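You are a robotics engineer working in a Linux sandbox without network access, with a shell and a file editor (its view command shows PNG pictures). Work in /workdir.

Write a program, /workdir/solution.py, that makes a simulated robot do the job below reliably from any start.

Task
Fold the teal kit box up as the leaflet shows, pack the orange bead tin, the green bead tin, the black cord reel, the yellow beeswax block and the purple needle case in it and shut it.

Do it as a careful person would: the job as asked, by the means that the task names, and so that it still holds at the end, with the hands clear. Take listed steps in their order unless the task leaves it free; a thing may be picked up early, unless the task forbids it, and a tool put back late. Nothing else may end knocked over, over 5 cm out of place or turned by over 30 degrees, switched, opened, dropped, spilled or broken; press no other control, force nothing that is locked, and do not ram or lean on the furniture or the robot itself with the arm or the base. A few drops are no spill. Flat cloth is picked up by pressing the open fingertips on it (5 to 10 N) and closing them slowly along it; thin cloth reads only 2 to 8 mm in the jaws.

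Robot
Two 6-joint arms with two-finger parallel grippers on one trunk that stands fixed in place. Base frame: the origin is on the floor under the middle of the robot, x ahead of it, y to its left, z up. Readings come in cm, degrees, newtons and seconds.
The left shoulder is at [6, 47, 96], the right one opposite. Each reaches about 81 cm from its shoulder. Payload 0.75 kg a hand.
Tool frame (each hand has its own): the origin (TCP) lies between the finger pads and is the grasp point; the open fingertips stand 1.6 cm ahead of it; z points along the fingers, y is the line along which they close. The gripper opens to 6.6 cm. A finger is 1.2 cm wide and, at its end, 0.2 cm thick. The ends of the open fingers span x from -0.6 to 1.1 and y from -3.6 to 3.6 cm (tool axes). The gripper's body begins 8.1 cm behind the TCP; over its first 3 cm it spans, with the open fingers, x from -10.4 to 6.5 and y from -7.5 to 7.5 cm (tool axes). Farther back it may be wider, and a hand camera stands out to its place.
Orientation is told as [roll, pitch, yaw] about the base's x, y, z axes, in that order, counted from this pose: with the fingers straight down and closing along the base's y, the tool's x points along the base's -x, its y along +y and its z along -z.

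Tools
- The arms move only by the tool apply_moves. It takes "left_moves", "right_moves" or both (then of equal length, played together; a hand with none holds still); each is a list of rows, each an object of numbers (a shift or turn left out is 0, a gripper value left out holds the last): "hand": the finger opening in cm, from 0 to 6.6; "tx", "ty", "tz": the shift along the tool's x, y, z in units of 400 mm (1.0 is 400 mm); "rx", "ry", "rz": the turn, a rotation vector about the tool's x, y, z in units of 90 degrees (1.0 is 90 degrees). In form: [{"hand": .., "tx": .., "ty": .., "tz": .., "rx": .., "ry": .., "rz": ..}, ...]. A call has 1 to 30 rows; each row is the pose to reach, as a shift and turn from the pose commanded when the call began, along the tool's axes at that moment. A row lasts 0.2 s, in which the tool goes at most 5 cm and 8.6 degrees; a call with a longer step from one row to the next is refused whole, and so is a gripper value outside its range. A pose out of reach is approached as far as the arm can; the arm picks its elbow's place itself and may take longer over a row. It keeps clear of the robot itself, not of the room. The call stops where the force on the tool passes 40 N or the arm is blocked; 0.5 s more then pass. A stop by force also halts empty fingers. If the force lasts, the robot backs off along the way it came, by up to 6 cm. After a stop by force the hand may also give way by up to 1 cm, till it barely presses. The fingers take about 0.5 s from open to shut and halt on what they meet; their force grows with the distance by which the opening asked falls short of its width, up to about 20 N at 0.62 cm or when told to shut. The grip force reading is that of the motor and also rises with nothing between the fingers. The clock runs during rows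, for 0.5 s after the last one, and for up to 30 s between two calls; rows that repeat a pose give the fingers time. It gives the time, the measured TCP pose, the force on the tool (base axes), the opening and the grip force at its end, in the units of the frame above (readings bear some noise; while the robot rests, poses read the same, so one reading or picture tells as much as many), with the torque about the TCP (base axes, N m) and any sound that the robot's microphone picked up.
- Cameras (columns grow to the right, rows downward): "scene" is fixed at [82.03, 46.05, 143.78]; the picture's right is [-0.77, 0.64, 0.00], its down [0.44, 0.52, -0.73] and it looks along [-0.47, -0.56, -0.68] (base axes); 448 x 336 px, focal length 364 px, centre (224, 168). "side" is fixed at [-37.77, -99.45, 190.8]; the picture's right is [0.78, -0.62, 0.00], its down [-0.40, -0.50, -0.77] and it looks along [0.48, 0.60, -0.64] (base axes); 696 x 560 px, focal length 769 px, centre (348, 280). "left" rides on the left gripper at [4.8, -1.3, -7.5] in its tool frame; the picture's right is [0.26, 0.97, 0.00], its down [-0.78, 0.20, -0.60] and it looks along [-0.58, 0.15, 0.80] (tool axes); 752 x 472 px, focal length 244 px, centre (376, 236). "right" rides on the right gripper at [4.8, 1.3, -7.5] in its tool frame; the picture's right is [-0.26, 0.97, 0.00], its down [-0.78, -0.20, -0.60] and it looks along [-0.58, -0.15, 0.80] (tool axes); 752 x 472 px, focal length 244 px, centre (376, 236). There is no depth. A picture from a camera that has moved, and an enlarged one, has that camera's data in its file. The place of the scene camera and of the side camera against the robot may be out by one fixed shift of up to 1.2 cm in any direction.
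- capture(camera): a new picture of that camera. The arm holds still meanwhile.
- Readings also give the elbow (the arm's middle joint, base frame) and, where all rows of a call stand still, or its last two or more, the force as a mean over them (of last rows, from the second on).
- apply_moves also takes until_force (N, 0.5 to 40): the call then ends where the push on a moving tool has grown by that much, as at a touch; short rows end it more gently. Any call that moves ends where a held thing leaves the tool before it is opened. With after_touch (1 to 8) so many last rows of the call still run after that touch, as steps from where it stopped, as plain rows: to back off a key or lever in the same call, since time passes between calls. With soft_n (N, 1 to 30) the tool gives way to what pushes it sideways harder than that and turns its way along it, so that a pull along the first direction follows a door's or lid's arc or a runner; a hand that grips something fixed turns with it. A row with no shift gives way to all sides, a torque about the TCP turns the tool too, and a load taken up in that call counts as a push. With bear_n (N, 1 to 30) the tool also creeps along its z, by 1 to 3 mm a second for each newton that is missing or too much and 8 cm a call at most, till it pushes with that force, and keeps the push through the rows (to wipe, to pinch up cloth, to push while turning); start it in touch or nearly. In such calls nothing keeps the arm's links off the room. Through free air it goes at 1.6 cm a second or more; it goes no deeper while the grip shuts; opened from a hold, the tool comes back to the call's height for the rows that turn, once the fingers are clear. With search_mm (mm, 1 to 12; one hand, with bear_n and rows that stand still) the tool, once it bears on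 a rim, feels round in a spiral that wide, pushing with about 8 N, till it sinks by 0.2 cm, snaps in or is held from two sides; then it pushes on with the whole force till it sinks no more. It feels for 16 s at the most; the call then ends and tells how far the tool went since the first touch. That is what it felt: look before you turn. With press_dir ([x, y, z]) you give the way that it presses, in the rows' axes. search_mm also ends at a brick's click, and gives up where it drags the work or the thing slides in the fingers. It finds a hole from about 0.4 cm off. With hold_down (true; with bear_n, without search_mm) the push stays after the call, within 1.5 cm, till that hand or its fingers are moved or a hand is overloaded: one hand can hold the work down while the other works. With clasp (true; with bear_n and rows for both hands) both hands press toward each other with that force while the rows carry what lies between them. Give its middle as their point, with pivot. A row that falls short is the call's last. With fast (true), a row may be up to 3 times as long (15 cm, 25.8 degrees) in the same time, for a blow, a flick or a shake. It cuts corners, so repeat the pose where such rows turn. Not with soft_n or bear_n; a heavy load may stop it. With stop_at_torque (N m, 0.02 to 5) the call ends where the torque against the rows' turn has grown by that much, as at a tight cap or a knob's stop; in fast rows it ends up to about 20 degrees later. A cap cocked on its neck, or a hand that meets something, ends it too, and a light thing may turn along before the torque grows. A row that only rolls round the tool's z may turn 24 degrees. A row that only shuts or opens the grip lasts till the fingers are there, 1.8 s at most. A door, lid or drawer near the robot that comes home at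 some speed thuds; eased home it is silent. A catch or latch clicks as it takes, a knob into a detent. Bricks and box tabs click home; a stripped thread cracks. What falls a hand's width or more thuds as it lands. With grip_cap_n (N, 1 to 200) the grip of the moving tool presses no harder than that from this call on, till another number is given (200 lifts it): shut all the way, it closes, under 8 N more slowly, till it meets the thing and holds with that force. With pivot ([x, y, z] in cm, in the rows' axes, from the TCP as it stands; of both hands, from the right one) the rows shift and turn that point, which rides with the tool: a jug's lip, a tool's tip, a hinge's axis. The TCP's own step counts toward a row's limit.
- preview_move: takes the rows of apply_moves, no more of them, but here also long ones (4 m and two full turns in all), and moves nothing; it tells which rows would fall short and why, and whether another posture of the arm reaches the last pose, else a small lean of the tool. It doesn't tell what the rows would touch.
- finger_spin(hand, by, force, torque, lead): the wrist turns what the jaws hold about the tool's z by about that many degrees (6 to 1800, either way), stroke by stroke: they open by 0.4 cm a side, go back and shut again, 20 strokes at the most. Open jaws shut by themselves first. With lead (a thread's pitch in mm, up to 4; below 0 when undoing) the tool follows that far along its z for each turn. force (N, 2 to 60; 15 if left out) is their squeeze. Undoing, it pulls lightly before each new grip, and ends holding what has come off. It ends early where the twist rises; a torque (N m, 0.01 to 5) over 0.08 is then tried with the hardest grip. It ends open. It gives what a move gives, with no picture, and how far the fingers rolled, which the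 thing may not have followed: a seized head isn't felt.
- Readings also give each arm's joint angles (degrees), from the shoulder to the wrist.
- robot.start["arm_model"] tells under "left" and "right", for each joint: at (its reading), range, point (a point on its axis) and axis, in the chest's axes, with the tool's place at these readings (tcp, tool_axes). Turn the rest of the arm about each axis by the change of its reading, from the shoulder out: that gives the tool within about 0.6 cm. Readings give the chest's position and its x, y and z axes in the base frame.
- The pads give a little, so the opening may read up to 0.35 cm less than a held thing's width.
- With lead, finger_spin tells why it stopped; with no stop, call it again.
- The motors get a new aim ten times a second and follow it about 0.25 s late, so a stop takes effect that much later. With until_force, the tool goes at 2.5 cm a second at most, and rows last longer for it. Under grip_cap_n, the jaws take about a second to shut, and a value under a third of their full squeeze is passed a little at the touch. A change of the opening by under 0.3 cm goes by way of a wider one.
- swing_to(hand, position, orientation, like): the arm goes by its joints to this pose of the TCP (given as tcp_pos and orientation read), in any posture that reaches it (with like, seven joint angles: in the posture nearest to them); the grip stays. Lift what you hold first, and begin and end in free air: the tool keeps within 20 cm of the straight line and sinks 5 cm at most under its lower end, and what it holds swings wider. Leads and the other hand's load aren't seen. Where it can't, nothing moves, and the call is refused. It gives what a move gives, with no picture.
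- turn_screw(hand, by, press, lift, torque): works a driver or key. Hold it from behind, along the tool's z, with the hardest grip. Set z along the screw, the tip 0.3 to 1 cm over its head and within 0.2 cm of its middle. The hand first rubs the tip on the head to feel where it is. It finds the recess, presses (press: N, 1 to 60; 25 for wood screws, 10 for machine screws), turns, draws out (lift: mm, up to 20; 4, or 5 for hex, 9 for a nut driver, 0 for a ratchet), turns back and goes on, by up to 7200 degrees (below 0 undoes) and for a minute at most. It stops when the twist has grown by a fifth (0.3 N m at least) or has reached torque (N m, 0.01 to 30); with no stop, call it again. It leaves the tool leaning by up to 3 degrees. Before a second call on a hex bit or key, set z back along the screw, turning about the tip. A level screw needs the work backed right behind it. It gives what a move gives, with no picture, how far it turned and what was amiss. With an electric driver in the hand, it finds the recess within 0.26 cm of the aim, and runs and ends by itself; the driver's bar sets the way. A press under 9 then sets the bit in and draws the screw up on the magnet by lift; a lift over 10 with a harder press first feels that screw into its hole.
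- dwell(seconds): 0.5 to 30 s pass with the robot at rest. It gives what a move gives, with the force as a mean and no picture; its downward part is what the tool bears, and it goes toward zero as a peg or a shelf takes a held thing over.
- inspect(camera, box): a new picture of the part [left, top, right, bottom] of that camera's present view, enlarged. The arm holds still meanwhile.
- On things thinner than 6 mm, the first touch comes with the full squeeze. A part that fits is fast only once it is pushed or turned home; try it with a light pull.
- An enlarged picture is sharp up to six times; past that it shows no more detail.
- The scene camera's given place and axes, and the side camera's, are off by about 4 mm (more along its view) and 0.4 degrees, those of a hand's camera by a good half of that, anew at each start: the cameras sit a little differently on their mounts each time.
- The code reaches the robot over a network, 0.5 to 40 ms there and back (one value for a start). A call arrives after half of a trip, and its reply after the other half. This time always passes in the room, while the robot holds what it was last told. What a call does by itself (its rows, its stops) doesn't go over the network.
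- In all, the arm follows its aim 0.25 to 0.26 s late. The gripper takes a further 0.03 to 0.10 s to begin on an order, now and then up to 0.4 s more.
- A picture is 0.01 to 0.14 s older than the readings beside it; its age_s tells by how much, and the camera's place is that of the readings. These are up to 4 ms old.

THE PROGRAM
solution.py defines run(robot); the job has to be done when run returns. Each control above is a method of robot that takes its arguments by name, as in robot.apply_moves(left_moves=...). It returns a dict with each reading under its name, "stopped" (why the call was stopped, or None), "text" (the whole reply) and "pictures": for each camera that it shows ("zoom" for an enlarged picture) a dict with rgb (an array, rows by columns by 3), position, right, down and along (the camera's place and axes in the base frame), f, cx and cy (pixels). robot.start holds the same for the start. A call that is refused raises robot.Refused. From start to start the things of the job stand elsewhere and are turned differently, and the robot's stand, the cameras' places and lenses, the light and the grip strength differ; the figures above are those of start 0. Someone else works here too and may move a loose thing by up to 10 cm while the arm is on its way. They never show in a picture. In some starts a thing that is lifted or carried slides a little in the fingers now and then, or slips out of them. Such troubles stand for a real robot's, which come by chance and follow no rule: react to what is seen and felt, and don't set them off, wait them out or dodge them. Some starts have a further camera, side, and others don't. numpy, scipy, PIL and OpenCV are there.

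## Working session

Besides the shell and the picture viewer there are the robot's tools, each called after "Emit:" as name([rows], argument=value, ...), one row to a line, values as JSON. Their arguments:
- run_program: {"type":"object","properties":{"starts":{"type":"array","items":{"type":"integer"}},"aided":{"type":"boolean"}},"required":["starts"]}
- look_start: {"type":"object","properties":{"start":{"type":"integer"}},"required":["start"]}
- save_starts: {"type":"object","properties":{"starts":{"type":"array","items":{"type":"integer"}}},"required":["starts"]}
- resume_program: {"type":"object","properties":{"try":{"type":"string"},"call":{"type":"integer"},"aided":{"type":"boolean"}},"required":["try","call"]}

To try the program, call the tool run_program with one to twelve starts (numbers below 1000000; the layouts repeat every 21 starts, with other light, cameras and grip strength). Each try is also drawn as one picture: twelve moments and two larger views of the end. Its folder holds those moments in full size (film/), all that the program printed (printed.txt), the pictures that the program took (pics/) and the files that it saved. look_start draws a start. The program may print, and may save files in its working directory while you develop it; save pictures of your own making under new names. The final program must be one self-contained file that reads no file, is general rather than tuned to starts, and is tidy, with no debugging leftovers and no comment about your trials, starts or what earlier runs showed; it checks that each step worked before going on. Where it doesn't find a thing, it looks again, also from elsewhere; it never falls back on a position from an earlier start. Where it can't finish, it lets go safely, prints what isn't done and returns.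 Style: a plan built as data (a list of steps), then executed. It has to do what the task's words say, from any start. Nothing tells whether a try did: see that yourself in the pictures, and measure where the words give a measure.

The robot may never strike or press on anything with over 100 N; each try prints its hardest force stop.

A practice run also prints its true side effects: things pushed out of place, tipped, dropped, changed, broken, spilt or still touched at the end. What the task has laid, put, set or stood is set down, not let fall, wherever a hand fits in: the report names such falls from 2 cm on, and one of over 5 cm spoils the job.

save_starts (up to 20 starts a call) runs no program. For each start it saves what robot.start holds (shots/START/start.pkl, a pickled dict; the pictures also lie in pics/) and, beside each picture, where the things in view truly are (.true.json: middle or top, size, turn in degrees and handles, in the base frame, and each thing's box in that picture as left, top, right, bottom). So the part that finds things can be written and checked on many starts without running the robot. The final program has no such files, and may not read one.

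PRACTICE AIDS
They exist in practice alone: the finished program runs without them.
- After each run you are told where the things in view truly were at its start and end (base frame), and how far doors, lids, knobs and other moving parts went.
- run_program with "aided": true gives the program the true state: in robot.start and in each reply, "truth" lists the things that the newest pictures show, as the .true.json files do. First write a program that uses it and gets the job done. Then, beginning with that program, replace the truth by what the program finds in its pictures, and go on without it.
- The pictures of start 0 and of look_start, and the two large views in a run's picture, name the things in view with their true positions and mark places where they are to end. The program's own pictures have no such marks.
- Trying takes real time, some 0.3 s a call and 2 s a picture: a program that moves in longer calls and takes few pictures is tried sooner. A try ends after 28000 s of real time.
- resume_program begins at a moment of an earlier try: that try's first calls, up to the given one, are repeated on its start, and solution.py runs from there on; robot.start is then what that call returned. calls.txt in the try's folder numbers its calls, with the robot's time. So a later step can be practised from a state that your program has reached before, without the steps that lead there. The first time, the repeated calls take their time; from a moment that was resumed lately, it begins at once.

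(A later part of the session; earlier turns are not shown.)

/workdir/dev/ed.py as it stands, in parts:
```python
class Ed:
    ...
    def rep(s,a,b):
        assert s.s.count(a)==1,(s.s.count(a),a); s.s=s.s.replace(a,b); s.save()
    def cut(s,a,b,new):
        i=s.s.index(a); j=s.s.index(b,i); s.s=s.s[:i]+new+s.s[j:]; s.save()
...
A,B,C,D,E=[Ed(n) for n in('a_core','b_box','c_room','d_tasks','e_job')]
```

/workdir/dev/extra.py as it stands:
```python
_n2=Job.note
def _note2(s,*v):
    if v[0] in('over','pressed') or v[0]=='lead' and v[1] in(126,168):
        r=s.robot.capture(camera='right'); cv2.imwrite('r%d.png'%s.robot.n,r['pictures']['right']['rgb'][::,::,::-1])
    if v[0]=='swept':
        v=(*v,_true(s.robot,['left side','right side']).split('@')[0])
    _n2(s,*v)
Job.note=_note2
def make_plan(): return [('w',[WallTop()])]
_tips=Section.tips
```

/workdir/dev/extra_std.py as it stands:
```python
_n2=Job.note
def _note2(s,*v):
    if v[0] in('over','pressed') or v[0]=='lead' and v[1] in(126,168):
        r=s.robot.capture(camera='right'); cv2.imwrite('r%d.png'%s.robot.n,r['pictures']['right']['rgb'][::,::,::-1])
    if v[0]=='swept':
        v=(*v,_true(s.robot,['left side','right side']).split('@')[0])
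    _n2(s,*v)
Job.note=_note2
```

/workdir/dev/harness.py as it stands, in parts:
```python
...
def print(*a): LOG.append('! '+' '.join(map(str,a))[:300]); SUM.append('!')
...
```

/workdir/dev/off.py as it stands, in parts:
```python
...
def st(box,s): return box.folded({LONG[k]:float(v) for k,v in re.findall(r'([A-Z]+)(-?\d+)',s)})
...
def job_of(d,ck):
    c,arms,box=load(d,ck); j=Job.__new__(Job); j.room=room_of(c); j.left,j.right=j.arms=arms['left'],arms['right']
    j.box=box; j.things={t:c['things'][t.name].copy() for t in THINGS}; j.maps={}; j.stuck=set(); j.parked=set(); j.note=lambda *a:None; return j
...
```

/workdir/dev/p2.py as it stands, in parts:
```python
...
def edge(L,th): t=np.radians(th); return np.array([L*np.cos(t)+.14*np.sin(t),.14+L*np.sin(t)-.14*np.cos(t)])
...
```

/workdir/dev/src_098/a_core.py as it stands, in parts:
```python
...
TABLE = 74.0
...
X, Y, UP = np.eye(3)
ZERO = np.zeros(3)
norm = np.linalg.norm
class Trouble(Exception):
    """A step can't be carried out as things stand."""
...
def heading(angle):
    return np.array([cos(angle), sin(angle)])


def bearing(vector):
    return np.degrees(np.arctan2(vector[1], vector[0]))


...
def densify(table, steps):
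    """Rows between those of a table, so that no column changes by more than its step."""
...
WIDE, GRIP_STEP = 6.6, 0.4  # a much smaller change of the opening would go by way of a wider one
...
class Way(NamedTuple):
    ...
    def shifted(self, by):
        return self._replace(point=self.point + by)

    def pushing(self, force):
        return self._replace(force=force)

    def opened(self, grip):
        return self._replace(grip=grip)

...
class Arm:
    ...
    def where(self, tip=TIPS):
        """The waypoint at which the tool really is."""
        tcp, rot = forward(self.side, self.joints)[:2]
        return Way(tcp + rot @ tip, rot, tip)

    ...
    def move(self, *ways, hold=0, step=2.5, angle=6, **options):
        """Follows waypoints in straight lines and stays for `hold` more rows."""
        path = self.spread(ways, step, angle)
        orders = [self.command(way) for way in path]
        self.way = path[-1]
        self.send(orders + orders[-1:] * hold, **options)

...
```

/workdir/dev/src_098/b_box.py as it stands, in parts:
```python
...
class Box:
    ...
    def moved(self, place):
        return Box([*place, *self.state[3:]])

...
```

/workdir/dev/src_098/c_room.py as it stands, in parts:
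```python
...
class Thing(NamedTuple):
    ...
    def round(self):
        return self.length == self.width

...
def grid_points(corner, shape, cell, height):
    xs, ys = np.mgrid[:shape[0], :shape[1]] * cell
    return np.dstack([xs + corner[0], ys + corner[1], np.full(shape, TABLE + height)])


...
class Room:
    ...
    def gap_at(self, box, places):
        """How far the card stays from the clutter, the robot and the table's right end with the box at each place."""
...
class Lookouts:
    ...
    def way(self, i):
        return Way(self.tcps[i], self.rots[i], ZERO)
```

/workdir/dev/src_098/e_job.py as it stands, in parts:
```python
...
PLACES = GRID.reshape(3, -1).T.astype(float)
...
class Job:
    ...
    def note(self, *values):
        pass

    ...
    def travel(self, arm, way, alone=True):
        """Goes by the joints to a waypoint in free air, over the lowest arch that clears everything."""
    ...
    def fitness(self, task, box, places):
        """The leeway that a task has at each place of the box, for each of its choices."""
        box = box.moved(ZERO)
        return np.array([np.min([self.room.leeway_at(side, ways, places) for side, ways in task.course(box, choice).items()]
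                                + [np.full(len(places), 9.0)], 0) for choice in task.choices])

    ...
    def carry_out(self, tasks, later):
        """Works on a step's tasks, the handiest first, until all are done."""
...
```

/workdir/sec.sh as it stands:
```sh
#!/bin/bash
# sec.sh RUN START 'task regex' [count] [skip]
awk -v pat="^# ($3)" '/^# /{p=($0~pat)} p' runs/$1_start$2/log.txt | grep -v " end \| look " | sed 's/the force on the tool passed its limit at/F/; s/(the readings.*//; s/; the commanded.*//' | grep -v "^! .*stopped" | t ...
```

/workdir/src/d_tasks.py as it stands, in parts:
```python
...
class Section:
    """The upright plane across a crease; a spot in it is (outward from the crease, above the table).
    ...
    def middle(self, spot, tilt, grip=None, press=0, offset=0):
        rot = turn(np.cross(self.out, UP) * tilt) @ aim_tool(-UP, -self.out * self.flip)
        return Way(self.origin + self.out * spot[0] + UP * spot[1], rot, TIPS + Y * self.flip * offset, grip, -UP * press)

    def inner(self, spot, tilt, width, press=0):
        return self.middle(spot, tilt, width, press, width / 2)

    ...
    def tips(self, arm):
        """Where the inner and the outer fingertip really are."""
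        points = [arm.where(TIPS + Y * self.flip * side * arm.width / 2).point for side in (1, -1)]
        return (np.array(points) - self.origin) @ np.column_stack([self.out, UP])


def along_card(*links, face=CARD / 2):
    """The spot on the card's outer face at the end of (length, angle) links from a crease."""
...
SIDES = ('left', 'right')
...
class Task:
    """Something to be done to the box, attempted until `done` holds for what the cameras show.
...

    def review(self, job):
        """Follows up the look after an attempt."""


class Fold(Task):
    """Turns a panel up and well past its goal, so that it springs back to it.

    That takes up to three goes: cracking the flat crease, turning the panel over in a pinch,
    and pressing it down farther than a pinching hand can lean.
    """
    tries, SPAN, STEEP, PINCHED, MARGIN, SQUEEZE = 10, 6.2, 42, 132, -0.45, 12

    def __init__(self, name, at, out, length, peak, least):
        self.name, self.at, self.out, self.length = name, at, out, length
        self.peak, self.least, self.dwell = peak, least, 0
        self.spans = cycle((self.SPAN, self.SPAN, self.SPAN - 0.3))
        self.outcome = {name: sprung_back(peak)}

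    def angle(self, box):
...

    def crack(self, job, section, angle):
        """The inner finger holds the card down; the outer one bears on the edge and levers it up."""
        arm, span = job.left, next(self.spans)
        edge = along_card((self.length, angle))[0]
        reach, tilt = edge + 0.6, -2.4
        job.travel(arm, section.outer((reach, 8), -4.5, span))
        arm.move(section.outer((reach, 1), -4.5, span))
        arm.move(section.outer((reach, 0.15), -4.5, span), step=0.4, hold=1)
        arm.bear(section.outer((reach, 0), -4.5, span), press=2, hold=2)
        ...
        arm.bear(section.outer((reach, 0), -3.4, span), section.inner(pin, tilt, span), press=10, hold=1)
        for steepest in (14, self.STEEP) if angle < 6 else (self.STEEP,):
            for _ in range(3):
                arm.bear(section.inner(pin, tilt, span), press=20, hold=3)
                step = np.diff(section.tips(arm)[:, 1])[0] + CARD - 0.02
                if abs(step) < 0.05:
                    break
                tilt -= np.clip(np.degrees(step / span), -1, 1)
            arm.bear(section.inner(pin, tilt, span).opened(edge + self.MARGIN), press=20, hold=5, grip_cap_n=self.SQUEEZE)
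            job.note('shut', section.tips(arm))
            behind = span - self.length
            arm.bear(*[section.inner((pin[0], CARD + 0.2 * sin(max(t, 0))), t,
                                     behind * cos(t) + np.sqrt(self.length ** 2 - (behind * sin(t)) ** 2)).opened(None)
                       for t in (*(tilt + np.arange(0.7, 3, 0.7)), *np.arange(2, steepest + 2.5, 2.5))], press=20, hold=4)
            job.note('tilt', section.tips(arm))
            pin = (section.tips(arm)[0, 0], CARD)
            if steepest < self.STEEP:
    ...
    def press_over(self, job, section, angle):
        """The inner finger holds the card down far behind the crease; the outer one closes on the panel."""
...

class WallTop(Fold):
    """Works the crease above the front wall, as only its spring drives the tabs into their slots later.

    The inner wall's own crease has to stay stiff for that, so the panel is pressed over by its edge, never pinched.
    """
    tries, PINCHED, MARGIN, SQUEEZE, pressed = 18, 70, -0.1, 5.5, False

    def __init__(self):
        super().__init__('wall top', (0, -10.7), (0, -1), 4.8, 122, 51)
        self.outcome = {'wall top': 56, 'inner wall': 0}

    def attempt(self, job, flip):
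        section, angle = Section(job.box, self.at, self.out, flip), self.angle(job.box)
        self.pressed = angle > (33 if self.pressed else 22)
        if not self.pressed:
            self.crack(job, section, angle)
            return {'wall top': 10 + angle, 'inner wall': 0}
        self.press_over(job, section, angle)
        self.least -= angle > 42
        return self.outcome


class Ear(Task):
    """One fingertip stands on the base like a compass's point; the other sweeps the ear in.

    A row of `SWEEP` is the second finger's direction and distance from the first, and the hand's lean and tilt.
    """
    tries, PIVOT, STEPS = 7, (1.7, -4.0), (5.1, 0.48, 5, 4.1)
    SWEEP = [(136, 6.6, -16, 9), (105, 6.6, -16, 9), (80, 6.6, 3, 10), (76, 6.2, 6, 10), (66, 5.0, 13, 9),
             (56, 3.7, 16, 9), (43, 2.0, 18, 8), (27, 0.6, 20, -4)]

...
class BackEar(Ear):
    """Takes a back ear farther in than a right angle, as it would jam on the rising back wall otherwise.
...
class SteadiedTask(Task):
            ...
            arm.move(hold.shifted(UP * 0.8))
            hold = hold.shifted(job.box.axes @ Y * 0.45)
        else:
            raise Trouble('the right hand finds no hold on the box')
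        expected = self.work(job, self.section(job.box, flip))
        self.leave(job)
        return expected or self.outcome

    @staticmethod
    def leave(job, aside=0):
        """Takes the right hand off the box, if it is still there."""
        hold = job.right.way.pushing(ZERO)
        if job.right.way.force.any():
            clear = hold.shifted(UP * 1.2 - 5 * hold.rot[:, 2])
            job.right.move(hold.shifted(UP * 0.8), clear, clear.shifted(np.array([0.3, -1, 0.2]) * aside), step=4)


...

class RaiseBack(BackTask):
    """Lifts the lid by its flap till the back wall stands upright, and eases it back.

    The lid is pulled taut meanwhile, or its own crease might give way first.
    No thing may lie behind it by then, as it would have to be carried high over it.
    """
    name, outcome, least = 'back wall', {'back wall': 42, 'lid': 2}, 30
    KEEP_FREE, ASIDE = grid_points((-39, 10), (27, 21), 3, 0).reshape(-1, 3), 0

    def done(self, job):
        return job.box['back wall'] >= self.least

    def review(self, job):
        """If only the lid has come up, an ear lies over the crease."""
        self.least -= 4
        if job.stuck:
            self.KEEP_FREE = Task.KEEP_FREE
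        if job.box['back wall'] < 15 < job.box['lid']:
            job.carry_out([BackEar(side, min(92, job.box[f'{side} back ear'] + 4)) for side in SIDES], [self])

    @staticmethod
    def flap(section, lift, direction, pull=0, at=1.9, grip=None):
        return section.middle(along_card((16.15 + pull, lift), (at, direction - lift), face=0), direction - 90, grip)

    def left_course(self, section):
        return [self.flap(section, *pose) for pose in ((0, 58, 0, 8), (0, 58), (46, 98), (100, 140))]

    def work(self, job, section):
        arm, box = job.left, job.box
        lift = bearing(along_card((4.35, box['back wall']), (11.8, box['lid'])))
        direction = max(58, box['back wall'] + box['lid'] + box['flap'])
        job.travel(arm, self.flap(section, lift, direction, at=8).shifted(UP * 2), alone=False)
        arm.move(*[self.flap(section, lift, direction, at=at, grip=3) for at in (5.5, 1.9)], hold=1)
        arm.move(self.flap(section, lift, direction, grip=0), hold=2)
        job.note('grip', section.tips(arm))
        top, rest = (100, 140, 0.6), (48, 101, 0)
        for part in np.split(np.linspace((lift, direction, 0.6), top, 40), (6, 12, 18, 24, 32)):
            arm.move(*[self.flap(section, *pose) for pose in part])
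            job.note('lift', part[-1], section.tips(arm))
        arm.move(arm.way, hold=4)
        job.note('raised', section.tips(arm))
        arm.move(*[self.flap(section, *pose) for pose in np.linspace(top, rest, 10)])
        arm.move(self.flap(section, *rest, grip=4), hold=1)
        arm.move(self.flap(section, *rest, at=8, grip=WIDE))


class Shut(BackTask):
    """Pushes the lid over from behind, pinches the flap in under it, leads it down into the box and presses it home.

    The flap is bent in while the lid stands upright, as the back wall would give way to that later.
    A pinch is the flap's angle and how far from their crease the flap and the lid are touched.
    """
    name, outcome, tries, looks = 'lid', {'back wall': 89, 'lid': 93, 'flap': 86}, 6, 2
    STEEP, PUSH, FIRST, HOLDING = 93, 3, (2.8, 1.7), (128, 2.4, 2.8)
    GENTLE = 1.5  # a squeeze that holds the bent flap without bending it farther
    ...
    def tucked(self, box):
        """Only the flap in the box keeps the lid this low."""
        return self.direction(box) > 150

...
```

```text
start 36: the program ran to its end; ended at 578 s after 351 calls; force stops 1, the hardest at 40 N; side effects: none; picture: runs/099_start36/film.png
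truly, at the start (base frame, cm): teal kit box middle [40.9, 18.7, 74.1], turned -87.0 degrees; orange bead tin middle [48.4, -0.9, 75.0], turned 73.0 degrees; teal kit box inside top [41.1, 18.7, 74.3], turned -87.0 degrees; green bead tin middle [27.9, -3.4, 75.0], turned 67.0 degrees; black cord reel middle [56.8, 4.0, 75.1], turned -36.0 degrees; yellow beeswax block middle [26.7, 5.0, 74.9], turned -111.0 degrees; purple needle case middle [45.9, -9.5, 74.8], turned 73.0 degrees; teal kit box front wall middle [32.4, 18.2, 74.1], turned to -0.0 degrees (shut 90.0, open 0.0); teal kit box wall top middle [29.9, 18.0, 74.1], turned to -0.0 degrees (shut 90.0, open 0.0); teal kit box left side middle [40.3, 29.5, 74.1], turned to 0.0 degrees (shut 90.0, open 0.0); teal kit box inner wall middle [27.4, 17.9, 74.1], turned to 0.0 degrees (shut 90.0, open 0.0); teal kit box left front ear middle [31.5, 28.9, 74.1], turned to -0.0 degrees (shut 90.0, open 0.0); teal kit box back wall middle [49.5, 19.2, 74.1], turned to -0.0 degrees (shut 90.0, open 0.0); teal kit box right side middle [41.6, 7.9, 74.1], turned to 0.0 degrees (shut 90.0, open 0.0); teal kit box right front ear middle [32.8, 7.4, 74.1], turned to -0.0 degrees (shut 90.0, open 0.0); teal kit box left back ear middle [48.8, 30.0, 74.1], turned to 0.0 degrees (shut 90.0, open 0.0)
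truly, at the end (base frame, cm): teal kit box middle [44.3, 24.3, 74.2], turned -50.0 degrees; orange bead tin middle [48.4, -0.9, 75.0], turned 73.0 degrees; teal kit box inside top [44.4, 24.4, 74.3], turned -50.0 degrees; green bead tin middle [27.9, -3.4, 75.0], turned 67.0 degrees; black cord reel middle [56.8, 4.0, 75.1], turned -36.0 degrees; yellow beeswax block middle [26.7, 5.0, 74.9], turned -111.0 degrees; purple needle case middle [45.9, -9.5, 74.8], turned 73.0 degrees; teal kit box left side middle [37.3, 32.6, 74.2], turned to 0.0 degrees (shut 90.0, open 0.0); teal kit box back wall middle [50.8, 29.9, 74.2], turned to -0.0 degrees (shut 90.0, open 0.0); teal kit box front wall middle [37.8, 18.8, 74.2], turned to -0.0 degrees (shut 90.0, open 0.0); teal kit box left back ear middle [43.8, 38.1, 74.2], turned to 0.2 degrees (shut 90.0, open 0.0); teal kit box left front ear middle [30.6, 26.9, 74.2], turned to 0.1 degrees (shut 90.0, open 0.0); teal kit box wall top middle [35.9, 17.2, 74.2], turned to 0.6 degrees (shut 90.0, open 0.0); teal kit box right side middle [51.3, 16.1, 74.2], turned to 0.2 degrees (shut 90.0, open 0.0); teal kit box inner wall middle [34.0, 15.6, 74.2], turned to -0.4 degrees (shut 90.0, open 0.0); teal kit box right back ear middle [57.8, 21.6, 74.2], turned to 0.0 degrees (shut 90.0, open 0.0)
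truly, parts that move: teal kit box front wall turns from 90 (shut) to 0 (open) degrees: -0 at the start, -0.1 to 0.3 on the way, -0 at the end; teal kit box wall top turns from 90 (shut) to 0 (open) degrees: -0 at the start, -0 to 13.5 on the way, 0.6 at the end; teal kit box left side turns from 90 (shut) to 0 (open) degrees: 0 at the start, -0.1 to 0.1 on the way, 0 at the end; teal kit box inner wall turns from 90 (shut) to 0 (open) degrees: 0 at the start, -0.7 to 12.1 on the way, -0.4 at the end; teal kit box left front ear turns from 90 (shut) to 0 (open) degrees: -0 at the start, -0 to 0.1 on the way, 0.1 at the end; teal kit box back wall turns from 90 (shut) to 0 (open) degrees: -0 at the start, -0.2 to -0 on the way, -0 at the end; teal kit box right side turns from 90 (shut) to 0 (open) degrees: 0 at the start, 0 to 0.3 on the way, 0.2 at the end; teal kit box right front ear turns from 90 (shut) to 0 (open) degrees: -0 at the start, -0 to 0.2 on the way, 0.1 at the end
WT-6 WT-2 WT-7 WT-1 WT-1 WT-7 WT-5 WT-1 WT-6 WT-1 WT-1 WT-6 ! WT-5 WT2 WT0 TROUBLE dev time limit | calls 351 t 578 real 437 cpu 14

start 37: the program ran to its end; ended at 555 s after 285 calls; force stops 0; side effects: none; picture: runs/099_start37/film.png
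truly, at the start (base frame, cm): teal kit box middle [34.0, 27.2, 74.1], turned -93.0 degrees; orange bead tin middle [36.5, -2.0, 75.0], turned 97.0 degrees; teal kit box inside top [34.2, 27.2, 74.3], turned -93.0 degrees; green bead tin middle [49.9, -5.3, 75.0], turned 43.0 degrees; black cord reel middle [29.8, -6.5, 75.1], turned 24.0 degrees; yellow beeswax block middle [34.2, 9.1, 74.9], turned -46.0 degrees; purple needle case middle [42.8, -1.5, 74.8], turned -100.0 degrees; teal kit box right side middle [33.6, 16.4, 74.1], turned to 0.0 degrees (shut 90.0, open 0.0); teal kit box right back ear middle [42.1, 16.0, 74.1], turned to 0.0 degrees (shut 90.0, open 0.0); teal kit box back wall middle [42.6, 26.8, 74.1], turned to -0.0 degrees (shut 90.0, open 0.0); teal kit box right front ear middle [24.8, 16.8, 74.1], turned to -0.0 degrees (shut 90.0, open 0.0); teal kit box front wall middle [25.5, 27.6, 74.1], turned to -0.0 degrees (shut 90.0, open 0.0); teal kit box right lid wing middle [50.5, 16.7, 74.1], turned to 0.0 degrees (shut 90.0, open 0.0); teal kit box lid middle [50.6, 26.5, 74.1], turned to -0.0 degrees (shut 90.0, open 0.0); teal kit box wall top middle [23.0, 27.7, 74.1], turned to -0.0 degrees (shut 90.0, open 0.0); teal kit box inner wall middle [20.5, 27.8, 74.1], turned to -0.0 degrees (shut 90.0, open 0.0)
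truly, at the end (base frame, cm): teal kit box middle [43.5, 28.3, 74.2], turned -56.0 degrees; orange bead tin middle [36.5, -2.0, 75.0], turned 97.0 degrees; teal kit box inside top [43.7, 28.4, 74.3], turned -56.0 degrees; green bead tin middle [49.9, -5.3, 75.0], turned 43.0 degrees; black cord reel middle [29.8, -6.5, 75.1], turned 24.0 degrees; yellow beeswax block middle [34.2, 9.1, 74.9], turned -46.0 degrees; purple needle case middle [42.8, -1.5, 74.8], turned -100.0 degrees; teal kit box left side middle [37.5, 37.3, 74.2], turned to 0.0 degrees (shut 90.0, open 0.0); teal kit box left front ear middle [30.2, 32.4, 74.2], turned to 0.1 degrees (shut 90.0, open 0.0); teal kit box left back ear middle [44.6, 42.0, 74.2], turned to 0.1 degrees (shut 90.0, open 0.0); teal kit box front wall middle [36.4, 23.6, 74.1], turned to 0.0 degrees (shut 90.0, open 0.0); teal kit box wall top middle [34.3, 22.2, 74.2], turned to 1.4 degrees (shut 90.0, open 0.0); teal kit box inner wall middle [32.3, 20.8, 74.3], turned to 1.1 degrees (shut 90.0, open 0.0); red warp roller middle [47.6, 59.0, 77.0], turned -90.0 degrees; teal kit box back wall middle [50.6, 33.1, 74.2], turned to -0.1 degrees (shut 90.0, open 0.0); teal kit box left lid wing middle [52.1, 45.8, 74.2], turned to 0.0 degrees (shut 90.0, open 0.0)
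truly, parts that move: teal kit box right side turns from 90 (shut) to 0 (open) degrees: 0 at the start, 0 to 0 on the way, 0 at the end; teal kit box right back ear turns from 90 (shut) to 0 (open) degrees: 0 at the start, -0.1 to 0 on the way, -0 at the end; teal kit box back wall turns from 90 (shut) to 0 (open) degrees: -0 at the start, -0.2 to -0 on the way, -0.1 at the end; teal kit box right front ear turns from 90 (shut) to 0 (open) degrees: -0 at the start, -0 to 0.2 on the way, 0.2 at the end; teal kit box front wall turns from 90 (shut) to 0 (open) degrees: -0 at the start, -0.1 to 0.3 on the way, 0 at the end; teal kit box right lid wing turns from 90 (shut) to 0 (open) degrees: 0 at the start, 0 to 0 on the way, 0 at the end; teal kit box lid turns from 90 (shut) to 0 (open) degrees: -0 at the start, -0 to -0 on the way, 0 at the end; teal kit box wall top turns from 90 (shut) to 0 (open) degrees: -0 at the start, -0 to 13.1 on the way, 1.4 at the end
WT-1 WT-7 WT-2 WT-0 WT1 WT-8 WT-7 WT-1 WT0 WT2 WT-8 TROUBLE dev time limit | calls 285 t 555 real 445 cpu 12

start 38: the program ran to its end; ended at 498 s after 308 calls; force stops 0; side effects: none; picture: runs/099_start38/film.png
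truly, at the start (base frame, cm): teal kit box middle [36.7, 18.8, 74.1], turned -72.0 degrees; orange bead tin middle [35.0, 0.7, 75.0], turned -65.0 degrees; teal kit box inside top [36.9, 18.8, 74.3], turned -72.0 degrees; green bead tin middle [55.7, 1.8, 75.0], turned 150.0 degrees; black cord reel middle [38.3, -9.7, 75.1], turned 60.0 degrees; yellow beeswax block middle [28.9, -7.4, 74.9], turned 60.0 degrees; purple needle case middle [48.2, -5.2, 74.8], turned 25.0 degrees; teal kit box back wall middle [44.9, 21.4, 74.1], turned to -0.0 degrees (shut 90.0, open 0.0); teal kit box front wall middle [28.5, 16.2, 74.1], turned to -0.0 degrees (shut 90.0, open 0.0); teal kit box left side middle [33.4, 29.1, 74.1], turned to 0.0 degrees (shut 90.0, open 0.0); teal kit box wall top middle [26.2, 15.4, 74.1], turned to -0.0 degrees (shut 90.0, open 0.0); teal kit box right side middle [40.0, 8.5, 74.1], turned to 0.0 degrees (shut 90.0, open 0.0); teal kit box right front ear middle [31.6, 5.8, 74.1], turned to -0.0 degrees (shut 90.0, open 0.0); teal kit box left back ear middle [41.5, 31.7, 74.1], turned to 0.0 degrees (shut 90.0, open 0.0); teal kit box left front ear middle [25.0, 26.4, 74.1], turned to -0.0 degrees (shut 90.0, open 0.0); teal kit box inner wall middle [23.8, 14.7, 74.1], turned to 0.0 degrees (shut 90.0, open 0.0)
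truly, at the end (base frame, cm): teal kit box middle [44.1, 26.3, 74.2], turned -46.0 degrees; orange bead tin middle [35.0, 0.7, 75.0], turned -65.0 degrees; teal kit box inside top [44.2, 26.5, 74.3], turned -46.0 degrees; green bead tin middle [55.7, 1.8, 75.0], turned 150.0 degrees; black cord reel middle [38.3, -9.7, 75.1], turned 60.0 degrees; yellow beeswax block middle [28.9, -7.4, 74.9], turned 60.0 degrees; purple needle case middle [48.2, -5.2, 74.8], turned 25.0 degrees; teal kit box inner wall middle [35.6, 18.0, 76.7], turned to 1.5 degrees (shut 90.0, open 0.0); teal kit box wall top middle [36.4, 18.7, 74.5], turned to 63.4 degrees (shut 90.0, open 0.0); teal kit box front wall middle [38.0, 20.3, 74.2], turned to -0.0 degrees (shut 90.0, open 0.0); teal kit box left front ear middle [30.3, 27.9, 74.2], turned to 0.4 degrees (shut 90.0, open 0.0); teal kit box left side middle [36.6, 34.1, 74.2], turned to 0.1 degrees (shut 90.0, open 0.0); teal kit box right front ear middle [45.4, 12.5, 74.2], turned to 0.4 degrees (shut 90.0, open 0.0); teal kit box right side middle [51.7, 18.6, 74.2], turned to 0.1 degrees (shut 90.0, open 0.0); teal kit box back wall middle [50.3, 32.3, 74.2], turned to -0.0 degrees (shut 90.0, open 0.0); teal kit box left back ear middle [42.7, 40.0, 74.2], turned to 0.1 degrees (shut 90.0, open 0.0)
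truly, parts that move: teal kit box back wall turns from 90 (shut) to 0 (open) degrees: -0 at the start, -0.2 to -0 on the way, -0 at the end; teal kit box front wall turns from 90 (shut) to 0 (open) degrees: -0 at the start, -0.1 to 0.1 on the way, -0 at the end; teal kit box left side turns from 90 (shut) to 0 (open) degrees: 0 at the start, 0 to 0.1 on the way, 0.1 at the end; teal kit box wall top turns from 90 (shut) to 0 (open) degrees: -0 at the start, -0 to 112.9 on the way, 63.4 at the end; teal kit box right side turns from 90 (shut) to 0 (open) degrees: 0 at the start, -0.1 to 0.1 on the way, 0.1 at the end; teal kit box right front ear turns from 90 (shut) to 0 (open) degrees: -0 at the start, -0 to 0.4 on the way, 0.4 at the end; teal kit box left back ear turns from 90 (shut) to 0 (open) degrees: 0 at the start, 0 to 0.1 on the way, 0.1 at the end; teal kit box left front ear turns from 90 (shut) to 0 (open) degrees: -0 at the start, -0 to 0.4 on the way, 0.4 at the end
WT2 WT1 WT-2 WT-1 WT-13 WT-0 WT0 WT0 WT-14 WT-16 WT14 WT34 WT65 | calls 308 t 498 real 380 cpu 11

start 12: the program ran to its end; ended at 189 s after 113 calls; force stops 0; side effects: none; picture: runs/099_start12/film.png
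truly, at the start (base frame, cm): teal kit box middle [44.4, 23.1, 74.1], turned 78.0 degrees; orange bead tin middle [27.3, 3.9, 75.0], turned 88.0 degrees; teal kit box inside top [44.2, 23.1, 74.3], turned 78.0 degrees; green bead tin middle [54.0, 1.7, 75.0], turned 72.0 degrees; black cord reel middle [38.1, -5.1, 75.1], turned -12.0 degrees; yellow beeswax block middle [51.2, -4.5, 74.9], turned -84.0 degrees; purple needle case middle [37.9, 1.9, 74.8], turned 83.0 degrees; teal kit box right side middle [46.7, 33.7, 74.1], turned to 0.0 degrees (shut 90.0, open 0.0); teal kit box right back ear middle [38.4, 35.5, 74.1], turned to 0.0 degrees (shut 90.0, open 0.0); teal kit box right front ear middle [55.3, 31.8, 74.1], turned to -0.0 degrees (shut 90.0, open 0.0); teal kit box back wall middle [36.0, 24.9, 74.1], turned to -0.0 degrees (shut 90.0, open 0.0); teal kit box front wall middle [52.7, 21.3, 74.1], turned to -0.0 degrees (shut 90.0, open 0.0); teal kit box right lid wing middle [29.9, 36.3, 74.1], turned to 0.0 degrees (shut 90.0, open 0.0); teal kit box wall top middle [55.2, 20.7, 74.1], turned to -0.0 degrees (shut 90.0, open 0.0); teal kit box lid middle [28.1, 26.7, 74.1], turned to -0.0 degrees (shut 90.0, open 0.0); teal kit box inner wall middle [57.6, 20.2, 74.1], turned to 0.0 degrees (shut 90.0, open 0.0)
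truly, at the end (base frame, cm): teal kit box middle [33.1, 29.2, 74.2], turned 20.0 degrees; orange bead tin middle [27.3, 3.9, 75.0], turned 88.0 degrees; teal kit box inside top [33.1, 29.4, 74.3], turned 20.0 degrees; green bead tin middle [54.0, 1.7, 75.0], turned 72.0 degrees; black cord reel middle [38.1, -5.1, 75.1], turned -12.0 degrees; yellow beeswax block middle [51.2, -4.5, 74.9], turned -84.0 degrees; purple needle case middle [37.9, 1.9, 74.8], turned 83.0 degrees; teal kit box inner wall middle [37.1, 18.1, 76.7], turned to 1.5 degrees (shut 90.0, open 0.0); teal kit box left side middle [23.0, 25.6, 74.2], turned to 0.0 degrees (shut 90.0, open 0.0); teal kit box front wall middle [36.0, 21.2, 74.2], turned to 0.0 degrees (shut 90.0, open 0.0); teal kit box wall top middle [36.8, 19.0, 74.5], turned to 65.8 degrees (shut 90.0, open 0.0); teal kit box left front ear middle [25.9, 17.3, 74.2], turned to 0.2 degrees (shut 90.0, open 0.0); teal kit box back wall middle [30.2, 37.3, 74.2], turned to -0.1 degrees (shut 90.0, open 0.0); teal kit box left back ear middle [20.1, 33.6, 74.2], turned to -0.0 degrees (shut 90.0, open 0.0); teal kit box right side middle [43.3, 32.9, 74.2], turned to 0.1 degrees (shut 90.0, open 0.0); teal kit box right front ear middle [46.3, 24.6, 74.2], turned to 0.2 degrees (shut 90.0, open 0.0)
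truly, parts that move: teal kit box right side turns from 90 (shut) to 0 (open) degrees: 0 at the start, 0 to 0.1 on the way, 0.1 at the end; teal kit box right back ear turns from 90 (shut) to 0 (open) degrees: 0 at the start, 0 to 0 on the way, 0 at the end; teal kit box right front ear turns from 90 (shut) to 0 (open) degrees: -0 at the start, -0 to 0.3 on the way, 0.2 at the end; teal kit box back wall turns from 90 (shut) to 0 (open) degrees: -0 at the start, -0.2 to -0 on the way, -0.1 at the end; teal kit box front wall turns from 90 (shut) to 0 (open) degrees: -0 at the start, -0.3 to 0.1 on the way, 0 at the end; teal kit box right lid wing turns from 90 (shut) to 0 (open) degrees: 0 at the start, 0 to 0 on the way, 0 at the end; teal kit box wall top turns from 90 (shut) to 0 (open) degrees: -0 at the start, -0 to 119.6 on the way, 65.8 at the end; teal kit box lid turns from 90 (shut) to 0 (open) degrees: -0 at the start, -0 to -0 on the way, -0 at the end
WT-17 WT5 WT32 WT64 | calls 113 t 189 real 164 cpu 8
```

```bash
cd /workdir && for s in 30 12 21 40; do echo "== $s"; ./sec.sh 099 $s 'wall top' 200 | grep -v "carry\|aside\|measured\|held thing\|dragged\|route\|^= est" | sed 's/^ *[0-9]* //; s/@.*//; s/FW-*0 //' | head -26 | cut -c1-100; done
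```

```text
== 30
# wall top call 42 t=46
shut [[-1.75,0.02],[4.31,-0.21]] w6.07 g6 F16/1 | WT0 IW-0 
tilt [[-1.75,0.08],[2.65,1.24]] w4.55 g0 F22/0 | WT1 IW0 
shut [[-1.72,0.03],[4.7,-0.25]] w6.43 g4 F19/1 | WT1 IW0 
tilt [[-1.63,0.2],[1.74,3.21]] w4.52 g0 F28/1 | WT1 IW1 
= tru WT1 
# wall top call 74 t=102
shut [[-1.57,0.03],[3.96,-0.18]] w5.53 g7 F15/1 | WT1 IW1 
tilt [[-1.52,0.07],[3.73,1.42]] w5.42 g4 F24/1 | WT12 IW11 
shut [[-1.45,0.02],[5.01,-0.26]] w6.46 g4 F18/-0 | WT1 IW-1 
tilt [[-1.38,0.18],[1.97,3.17]] w4.50 g0 F30/-1 | WT1 IW-0 
= tru  
# wall top call 95 t=138
shut [[-1.34,0.04],[3.84,-0.15]] w5.18 g6 F21/-0 | WT1 IW-0 
tilt [[-1.3,0.07],[3.14,1.24]] w4.59 g0 F24/-0 | WT1 IW-0 
shut [[-1.3,0.01],[5.14,-0.27]] w6.44 g3 F19/-0 | WT1 IW-0 
tilt [[-1.21,0.19],[2.1,3.16]] w4.45 g0 F28/0 | WT1 IW-0 
= tru WT1 
# wall top call 116 t=174
shut [[-1.54,0.0],[4.33,-0.26]] w5.87 g6 F16/-0 | WT1 IW-0 
tilt [[-1.47,0.08],[4.07,1.49]] w5.72 g5 F22/-1 | WT12 IW11 
shut [[-1.46,0.03],[5.01,-0.25]] w6.48 g4 F21/0 | WT1 IW-0 
tilt [[-1.36,0.2],[1.96,3.18]] w4.46 g0 F28/0 | WT1 IW-0 
= tru  
# wall top call 135 t=208
shut [[-1.78,0.03],[4.02,-0.19]] w5.80 g6 F16/-0 | WT1 IW0 
== 12
# wall top call 42 t=43
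shut [[-1.66,0.23],[4.53,0.02]] w6.19 g6 F21/-1 | WT1 IW-0 
tilt [[-1.62,0.25],[4.22,1.74]] w6.03 g4 F21/-0 | WT12 IW11 
shut [[-1.41,0.25],[4.77,-0.01]] w6.19 g4 F20/0 | WT1 IW-0 
tilt [[-1.28,0.39],[2.13,3.39]] w4.55 g0 F30/0 | WT1 IW-0 
= tru  
# wall top call 70 t=104
shut [[-1.56,0.22],[4.63,-0.01]] w6.19 g5 F22/0 | WT1 IW0 
tilt [[-1.16,0.38],[2.72,3.96]] w5.28 g4 F27/0 | WT44 IW13 
= tru WT20 
# wall top call 84 t=133
shut [[-1.49,0.24],[4.2,-0.02]] w5.69 g4 F21/0 | WT20 IW0 
tilt [[-0.8,0.34],[2.29,3.17]] w4.19 g0 F34/0 | WT60 IW7 
= tru WT32 IW1 
# wall top call 99 t=162
shut [[-2.26,0.23],[2.91,0.12]] w5.17 g3 F20/-1 | WT46 IW5 
stroke 2.22 [[-1.47,0.37],[-0.22,1.5]] w1.69 g0 F24/0 | WT119 IW4 
= tru WT66 IW2 
== 21
# wall top call 44 t=50
shut [[-1.97,0.25],[4.22,-0.01]] w6.19 g6 F21/-0 | WT0 IW-0 
tilt [[-1.9,0.27],[3.94,1.78]] w6.03 g6 F22/0 | WT12 IW11 
shut [[-1.83,0.2],[4.31,-0.06]] w6.14 g6 F21/0 | WT1 IW-0 
tilt [[-1.63,0.37],[1.78,3.31]] w4.50 g0 F30/0 | WT1 IW-0 
= tru  
# wall top call 74 t=114
shut [[-2.14,0.24],[4.1,-0.03]] w6.24 g6 F22/0 | WT0 IW-0 
tilt [[-2.12,0.29],[3.77,1.79]] w6.08 g5 F23/0 | WT12 IW11 
shut [[-2.08,0.23],[4.1,-0.02]] w6.19 g6 F20/0 | WT1 IW-0 
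tilt [[-1.95,0.34],[1.47,3.34]] w4.55 g0 F28/0 | WT1 IW-0 
= tru  
# wall top call 96 t=161
shut [[-1.4,0.23],[4.44,-0.03]] w5.85 g7 F20/-0 | WT1 IW-0 
tilt [[-1.37,0.25],[4.21,1.65]] w5.75 g3 F25/-0 | WT12 IW11 
shut [[-1.07,0.23],[4.85,-0.03]] w5.93 g5 F22/-1 | WT1 IW-0 
tilt [[-0.97,0.37],[2.44,3.34]] w4.52 g0 F30/-0 | WT1 IW-0 
= tru WT1 
# wall top call 114 t=202
shut [[-1.84,0.26],[4.34,-0.01]] w6.19 g6 F20/0 | WT1 IW0 
tilt [[-1.8,0.26],[4.04,1.74]] w6.03 g5 F23/-0 | WT13 IW12 
shut [[-1.68,0.23],[4.48,-0.04]] w6.16 g6 F21/2 | WT0 IW-0 
tilt [[-1.5,0.37],[1.85,3.33]] w4.47 g0 F31/1 | WT3 IW-1 
= tru WT3 IW-1 
# wall top call 132 t=243
shut [[-2.06,0.25],[4.13,-0.03]] w6.19 g6 F22/-0 | WT3 IW-1 
== 40
# wall top call 42 t=43
shut [[-2.04,0.17],[4.22,-0.09]] w6.26 g6 F22/-0 | WT0 IW-0 
tilt [[-2.05,0.23],[3.86,1.76]] w6.11 g5 F24/1 | WT13 IW12 
shut [[-2.0,0.16],[4.42,-0.09]] w6.42 g5 F19/-1 | WT1 IW-0 
tilt [[-1.86,0.32],[1.61,3.35]] w4.61 g0 F28/1 | WT1 IW-1 
= tru  
# wall top call 74 t=97
shut [[-2.0,0.17],[4.25,-0.07]] w6.26 g6 F22/0 | WT0 IW-0 
tilt [[-1.97,0.2],[3.94,1.75]] w6.11 g6 F25/-1 | WT13 IW12 
shut [[-1.97,0.17],[4.46,-0.08]] w6.43 g6 F20/0 | WT1 IW-0 
tilt [[-1.85,0.32],[1.62,3.34]] w4.61 g0 F29/-1 | WT1 IW-1 
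= tru  
# wall top call 97 t=135
shut [[-1.69,0.19],[4.25,-0.07]] w5.94 g6 F23/-0 | WT1 IW-1 
tilt [[-1.66,0.19],[3.96,1.65]] w5.81 g6 F24/1 | WT12 IW11 
shut [[-1.56,0.16],[4.52,-0.1]] w6.08 g5 F19/0 | WT1 IW-1 
tilt [[-1.42,0.32],[2.02,3.34]] w4.58 g0 F30/-0 | WT1 IW-0 
= tru  
# wall top call 120 t=183
shut [[-2.0,0.17],[4.14,-0.07]] w6.14 g7 F20/0 | WT1 IW0 
tilt [[-2.0,0.22],[3.84,1.71]] w6.02 g6 F24/0 | WT13 IW12 
shut [[-1.67,0.17],[4.48,-0.1]] w6.16 g4 F21/0 | WT1 IW-0 
tilt [[-1.56,0.33],[2.48,3.94]] w5.42 g3 F32/-0 | WT44 IW14 
= tru WT19 
# wall top call 141 t=224
shut [[-2.17,0.18],[3.87,-0.08]] w6.05 g7 F22/0 | WT19 IW0 
```

```bash
cd /workdir && grep -n "def densify" -A 10 src/a_core.py && PYTHONPATH=dev python3 - <<'E'
from ed import *
D.rep("tries, SPAN, STEEP, PINCHED, MARGIN, SQUEEZE = 10, 6.2, 42, 132, -0.45, 12","tries, SPAN, STEEP, PINCHED = 10, 6.2, 42, 132")
D.rep("    def crack(self, job, section, angle):","    def crack(self, job, section, angle, margin=-0.45, squeeze=12):")
D.rep("opened(edge + self.MARGIN), press=20, hold=5, grip_cap_n=self.SQUEEZE)","opened(edge + margin), press=20, hold=5, grip_cap_n=squeeze)")
D.cut("class WallTop(Fold):","class Ear(Task):",'''class WallTop(Fold):
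    """Works the crease above the front wall, as only its spring drives the tabs into their slots later.

    The inner wall's own crease has to stay stiff for that. So the panel is never pinched but pressed over
    by its edge, and that is squeezed no harder than it takes to keep it on the finger.
    """
    tries, PINCHED, pressed, squeeze = 20, 70, False, 8

    def __init__(self):
        super().__init__('wall top', (0, -10.7), (0, -1), 4.8, 122, 51)
        self.outcome = {'wall top': 56, 'inner wall': 0}

    def attempt(self, job, flip):
        section, angle = Section(job.box, self.at, self.out, flip), max(0, self.angle(job.box))
        self.pressed = angle > (33 if self.pressed else 25)
        if self.pressed:
            self.press_over(job, section, angle)
            self.least -= angle > 42
            return self.outcome
        if angle > 12:
            self.crack(job, section, angle, -0.1, min(self.squeeze - 2, 8))
        else:
            self.crack(job, section, angle, 0.3, self.squeeze)
        self.squeeze = min(12, self.squeeze + 0.6)
        return {'wall top': 10 + angle, 'inner wall': 0}


''')
D.cut("class RaiseBack(BackTask):","class Shut(BackTask):",'''class RaiseBack(BackTask):
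    """Lifts the lid by its flap till the back wall stands upright, and eases it back.

    The lid is pulled taut meanwhile, or its own crease might give way first, and the right hand
    leans backward, or the box would tip over its front edge. No thing may lie behind the lid
    by then, as it would have to be carried high over it.
    """
    name, outcome, least, PRESS = 'back wall', {'back wall': 42, 'lid': 2}, 30, 15
    KEEP_FREE, ASIDE = grid_points((-39, 10), (27, 21), 3, 0).reshape(-1, 3), 0
    HALFWAY, TOP, REST = (45, 90, 0.6), (100, 140, 0.6), (48, 101, 0)

    def done(self, job):
        return job.box['back wall'] >= self.least

    def review(self, job):
        """If only the lid has come up, an ear lies over the crease."""
        self.least -= 4
        if job.stuck:
            self.KEEP_FREE = Task.KEEP_FREE
        if job.box['back wall'] < 15 < job.box['lid']:
            job.carry_out([BackEar(side, min(92, job.box[f'{side} back ear'] + 4)) for side in SIDES], [self])

    @staticmethod
    def flap(section, lift, direction, pull=0, at=1.9, grip=None):
        """The fingers lie along the flap, whose crease is lifted to an angle and pulled beyond the flat length."""
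        return section.middle(along_card((16.15 + pull, lift), (at, direction - lift), face=0), direction - 90, grip)

    def reaching(self, section):
        """Waypoints that get the flap between the jaws, and its pose then; one that droops is pushed back first."""
        wall, lid, flap = (section.box[name] for name in ('back wall', 'lid', 'flap'))
        direction = np.clip(wall + lid + flap, 58, self.TOP[1])
        back = max(0, wall + lid + flap - direction - 10) / 2
        crease = along_card((4.35, wall - back), (11.8, lid - back), face=0)
        pose = bearing(crease), direction, norm(crease) - 16.15
        if not back:
            return [self.flap(section, *pose, at, 3) for at in (9, 5.5, 1.9)], pose
        under = [along_card((4.35, wall - by), (11.8, lid - by), (3.6, flap), face=0) - 1.7 * heading(direction)
                 for by in np.linspace(0, back, 5)]
        beside = under[0] - 1.3 * heading(direction - 90)
        ways = [section.inner(spot, direction - 90, WIDE) for spot in (beside + 4 * heading(direction), beside, *under)]
        return ways + [section.inner(under[-1], direction - 90, width) for width in (5, 3.6, 2.4, 1.4)], pose

    def left_course(self, section):
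        ways = self.reaching(section)[0]
        return [ways[0], ways[1], ways[-1], self.flap(section, *self.HALFWAY), self.flap(section, *self.TOP)]

    def work(self, job, section):
        arm, (ways, pose) = job.left, self.reaching(section)
        job.travel(arm, ways[0].shifted(UP * 2), alone=False)
        arm.move(*ways, hold=1)
        job.note('reach', section.tips(arm))
        arm.move(self.flap(section, *pose, grip=0), hold=2, grip_cap_n=200)
        job.note('grip', section.tips(arm))
        job.right.move(job.right.way.pushing(section.out * 3.5 - UP * self.PRESS), hold=1)
        halfway = np.add(self.HALFWAY, np.multiply((1, 1, 0), max(0, pose[0] - self.HALFWAY[0])))
        for part in np.array_split(densify([pose, halfway, self.TOP], (3.5, 5, 0.2)), 5):
            arm.move(*[self.flap(section, *each) for each in part])
            job.note('lift', part[-1], section.tips(arm), (job.right.where(job.right.way.tip).point - job.right.way.point) @ job.box.axes)
        arm.move(arm.way, hold=4)
        job.note('raised', section.tips(arm))
        arm.move(*[self.flap(section, *each) for each in np.linspace(self.TOP, self.REST, 10)])
        arm.move(self.flap(section, *self.REST, grip=4), hold=1)
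        arm.move(self.flap(section, *self.REST, at=8, grip=WIDE))


class Straighten(RaiseBack):
    """Takes the bend out of a lid and a flap that have sprung open again."""
    name, outcome = 'bent lid', {'back wall': 48, 'lid': 25, 'flap': 60}

    def review(self, job):
        pass


''')
D.rep('''    @staticmethod
    def direction(box):
        return box['back wall'] + box['lid']
''','''    def review(self, job):
        if not self.tucked(job.box) and (job.box['flap'] > 74 or job.box['lid'] > 25):
            job.attempt([Straighten(), self])

    @staticmethod
    def direction(box):
        return box['back wall'] + box['lid']
''')
E
cp dev/extra_std.py dev/extra.py; cat >> dev/extra.py <<'E'
_lead=Shut.lead
def _lead2(self,job,section,first,last):
    if last==168 and not getattr(self,'spoilt',0):
        self.spoilt=1; job.left.move(job.left.way.opened(1.7),hold=3,grip_cap_n=200); job.note('spoil',section.tips(job.left))
        if int(job.robot.t)%2: raise Trouble('spoilt')
        job.left.move(job.left.way.opened(2.2),hold=2)
    _lead(self,job,section,first,last)
Shut.lead=_lead2
E
./mk.py 13 2800; cat dev/off.py | head -40
```

```text
78:def densify(table, steps):
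79-    """Rows between those of a table, so that no column changes by more than its step."""
80-    table, rows = np.array(table, float), []
81-    for first, last in zip(table, table[1:]):
82-        count = int(np.ceil(max(abs(last - first) / steps)))
83-        rows += list(np.linspace(first, last, count + 1)[:-1])
84-    return rows + [table[-1]]
85-
86-
87-# ---------------------------------------------------------------- the arms
88-
10:44 2343
"""offline helpers: load(run,start,ck) -> job-like; view(path)"""
import sys,glob,pickle,zlib,time,json,os
from PIL import Image
exec(''.join(open(f).read() for f in sorted(glob.glob('/workdir/src/*.py'))))
SHORT=dict(zip(NAMES[1:],'FW WT IW BW LID FL LS LF LB LW RS RF RB RW'.split())); LONG={v:k for k,v in SHORT.items()}
class FakeArm:
    def __init__(s,side,err,mount): s.side,s.errors,s.mount=side,err,mount
def load(d,ck):
    c=pickle.load(open(f'{d}/ck_{ck}.pkl','rb'))
    return c,{s:FakeArm(s,e,m) for s,e,m in zip(('left','right'),c['err'],c['mount'])},Box(c['box'])
def view(path,arm=None):
    j=json.load(open(path[:-4]+'.json')); j['rgb']=np.array(Image.open(path).convert('RGB')); return View(j,arm)
def show(b): return ' '.join('%s%.0f'%(v,b[k]) for k,v in SHORT.items() if abs(b[k])>1)+' @%.1f,%.1f,%.0f'%tuple(b.place)
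def draw(v,box,name,r=0.13):
    im=v.rgb.clip(0,255).astype(np.uint8).copy(); m=v.match(box,r); px=v.project(box.points(EDGES[m.index]))[0]
    for p,f in zip(px,m.found): cv2.circle(im,tuple(np.int32(p+.5)),2,(255,255,0) if f else (255,0,0),-1)
    Image.fromarray(im).save(name)
def st(box,s): return box.folded({LONG[k]:float(v) for k,v in re.findall(r'([A-Z]+)(-?\d+)',s)})
def room_of(c):
    r=Room(); m=np.unpackbits(np.frombuffer(zlib.decompress(c['clutter']),np.uint8))[:MAP_SHAPE[0]*MAP_SHAPE[1]].reshape(MAP_SHAPE)>0
    r.to_clutter=ndimage.distance_transform_edt(~m)*MAP_CELL; r.far_edge=np.tile(c['edge'].astype(float),(MAP_SHAPE[0],1)); r.table=c['table'].astype(float); r.rightmost=c["rightmost"]; r.usable=(r.to_clutter>1.5)&(MAP_POINTS[...,0]>22); return r
def job_of(d,ck):
    c,arms,box=load(d,ck); j=Job.__new__(Job); j.room=room_of(c); j.left,j.right=j.arms=arms['left'],arms['right']
    j.box=box; j.things={t:c['things'][t.name].copy() for t in THINGS}; j.maps={}; j.stuck=set(); j.parked=set(); j.note=lambda *a:None; return j
def calibrate_offline(d,start,place):
    class R: pass
    r=R(); r.start=pickle.load(open(f'/workdir/shots/{start%21}/start.pkl','rb'))
    for s in ('left','right'):
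        j=json.load(open(f'{d}/pics/000_{s}.json')); r.start['pictures'][s].update({k:j[k] for k in ('position','right','down','along')})
    job=Job(r); job.box=Box([*place]+[0]*(STATE-3))
    ps=[p for p in sorted(glob.glob(d+'/pics/0*.png')) if ('left' in p or 'right' in p) and '000_' not in p][:24]
    views=[view(p,job.left if 'left' in p else job.right) for p in ps]; ms=[]
    for v in views[:15]:
        share,_,m=job.match_blank(search(job.box,[v],8,10),v); ms+=[m]*int(share>0.6)
    for scale in (3,1,.3,.08): job.box=adjust(job.box,ms,job.box.state,FLAT_DOUBT,scale,arms=job.arms)[0]
    for v in views: v.pose_camera()
    job.views=views; job.room.chart(views,job.box); return job
```

```bash
cd /workdir && ls runs/098_start35/ck_* | sort -t_ -k3 -n | tail -9 | tr '\n' ' '; cat > /tmp/t.py <<'E'
exec(open('dev/off.py').read())
j=job_of('runs/098_start35',875)
for T,s in ((RaiseBack(),'BW0 LID0 FL68'),(Straighten(),'BW49 LID36 FL80'),(Straighten(),'BW52 LID57 FL81'),(Straighten(),'BW48 LID36 FL68'),(Straighten(),'BW25 LID30 FL50'),(Shut(),'BW48 LID25 FL60')):
    b=st(j.box,s); f=np.minimum(j.fitness(T,b,PLACES).max(0),j.room.gap_at(b,PLACES)+.5)
    print(T.name,s,(f>0.8).sum(),(f>2).sum(),[tuple(map(int,p)) for p in PLACES[np.argsort(-f)[:4]]],j.fitness(T,b,np.array([[34,16,0.],[40,16,-10],[36,8,-40],[34,4,-30]])).max(0).round(1))
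    if not isinstance(T,Shut):
        sec=T.section(b.moved(ZERO),1); w,p=T.reaching(sec); print(np.round(p,1),[np.round([x.point[1]-6.4,x.point[2]-TABLE],1).tolist() for x in w])
E
python3 /tmp/t.py; python3 dev/smoke.py runs/098_start35/ck_875.pkl 2>&1 | tail -5 | cut -c1-200
```

```text
runs/098_start35/ck_754.pkl runs/098_start35/ck_774.pkl runs/098_start35/ck_801.pkl runs/098_start35/ck_821.pkl runs/098_start35/ck_875.pkl runs/098_start35/ck_927.pkl runs/098_start35/ck_984.pkl runs/098_start35/ck_1026.pkl runs/098_start35/ck_1072.pkl back wall BW0 LID0 FL68 8 0 [(34, 4, -30), (38, 6, -40), (36, 6, -30), (38, 6, -30)] [-0.5 -1.   0.8  1. ]
[ 0.5 68.   0. ] [[19.5, 8.6], [18.2, 5.4], [16.9, 2.0]]
bent lid BW49 LID36 FL80 147 15 [(40, 16, -10), (38, 16, -10), (38, 18, -10), (32, 18, 0)] [1.8 2.6 0.8 1. ]
[ 62.7 140.   -0.3] [[-2.2, 16.6], [0.9, 14.0], [1.7, 15.0], [2.6, 15.1], [3.6, 15.0], [4.5, 15.0], [5.5, 14.8], [5.5, 14.8], [5.5, 14.8], [5.5, 14.8], [5.5, 14.8]]
bent lid BW52 LID57 FL81 143 14 [(40, 16, -10), (38, 16, -10), (38, 18, -10), (32, 18, 0)] [1.7 2.6 0.8 0.9]
[ 59.5 140.   -0.5] [[-7.3, 14.6], [-4.2, 12.0], [-3.4, 13.0], [-1.2, 13.9], [1.2, 14.4], [3.6, 14.5], [6.1, 14.2], [6.1, 14.2], [6.1, 14.2], [6.1, 14.2], [6.1, 14.2]]
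bent lid BW48 LID36 FL68 147 15 [(40, 16, -10), (38, 16, -10), (38, 18, -10), (32, 18, 0)] [1.8 2.6 0.8 1. ]
[ 72.9 140.   -0.5] [[-1.6, 17.3], [1.4, 14.7], [2.3, 15.7], [2.4, 15.7], [2.5, 15.7], [2.7, 15.7], [2.8, 15.7], [2.8, 15.7], [2.8, 15.7], [2.8, 15.7], [2.8, 15.7]]
bent lid BW25 LID30 FL50 130 15 [(40, 16, -10), (38, 16, -10), (38, 18, -10), (32, 18, 0)] [1.8 2.6 0.8 1. ]
[ 47.4 105.   -0.3] [[8.4, 20.5], [9.3, 17.1], [10.2, 13.6]]
lid BW48 LID25 FL60 99 9 [(38, 16, -10), (38, 18, -10), (36, 14, -10), (40, 16, -10)] [ 1.9  2.3  0.5 -0.5]
                ~~~~~~~~~~~~~^^^^^^^^^^^^^^^^^^^^^^^^^^^^^^^^^^^^^^^^^^^^^^^^^
  File "<string>", line 2231, in carry_out
Trouble: the lid doesn't stay as it should
 {'lid': (-0.1, 'left')} {'lid': 2.9, 'bent lid': 38.3} calls 372 t 531 cpu 7 
```

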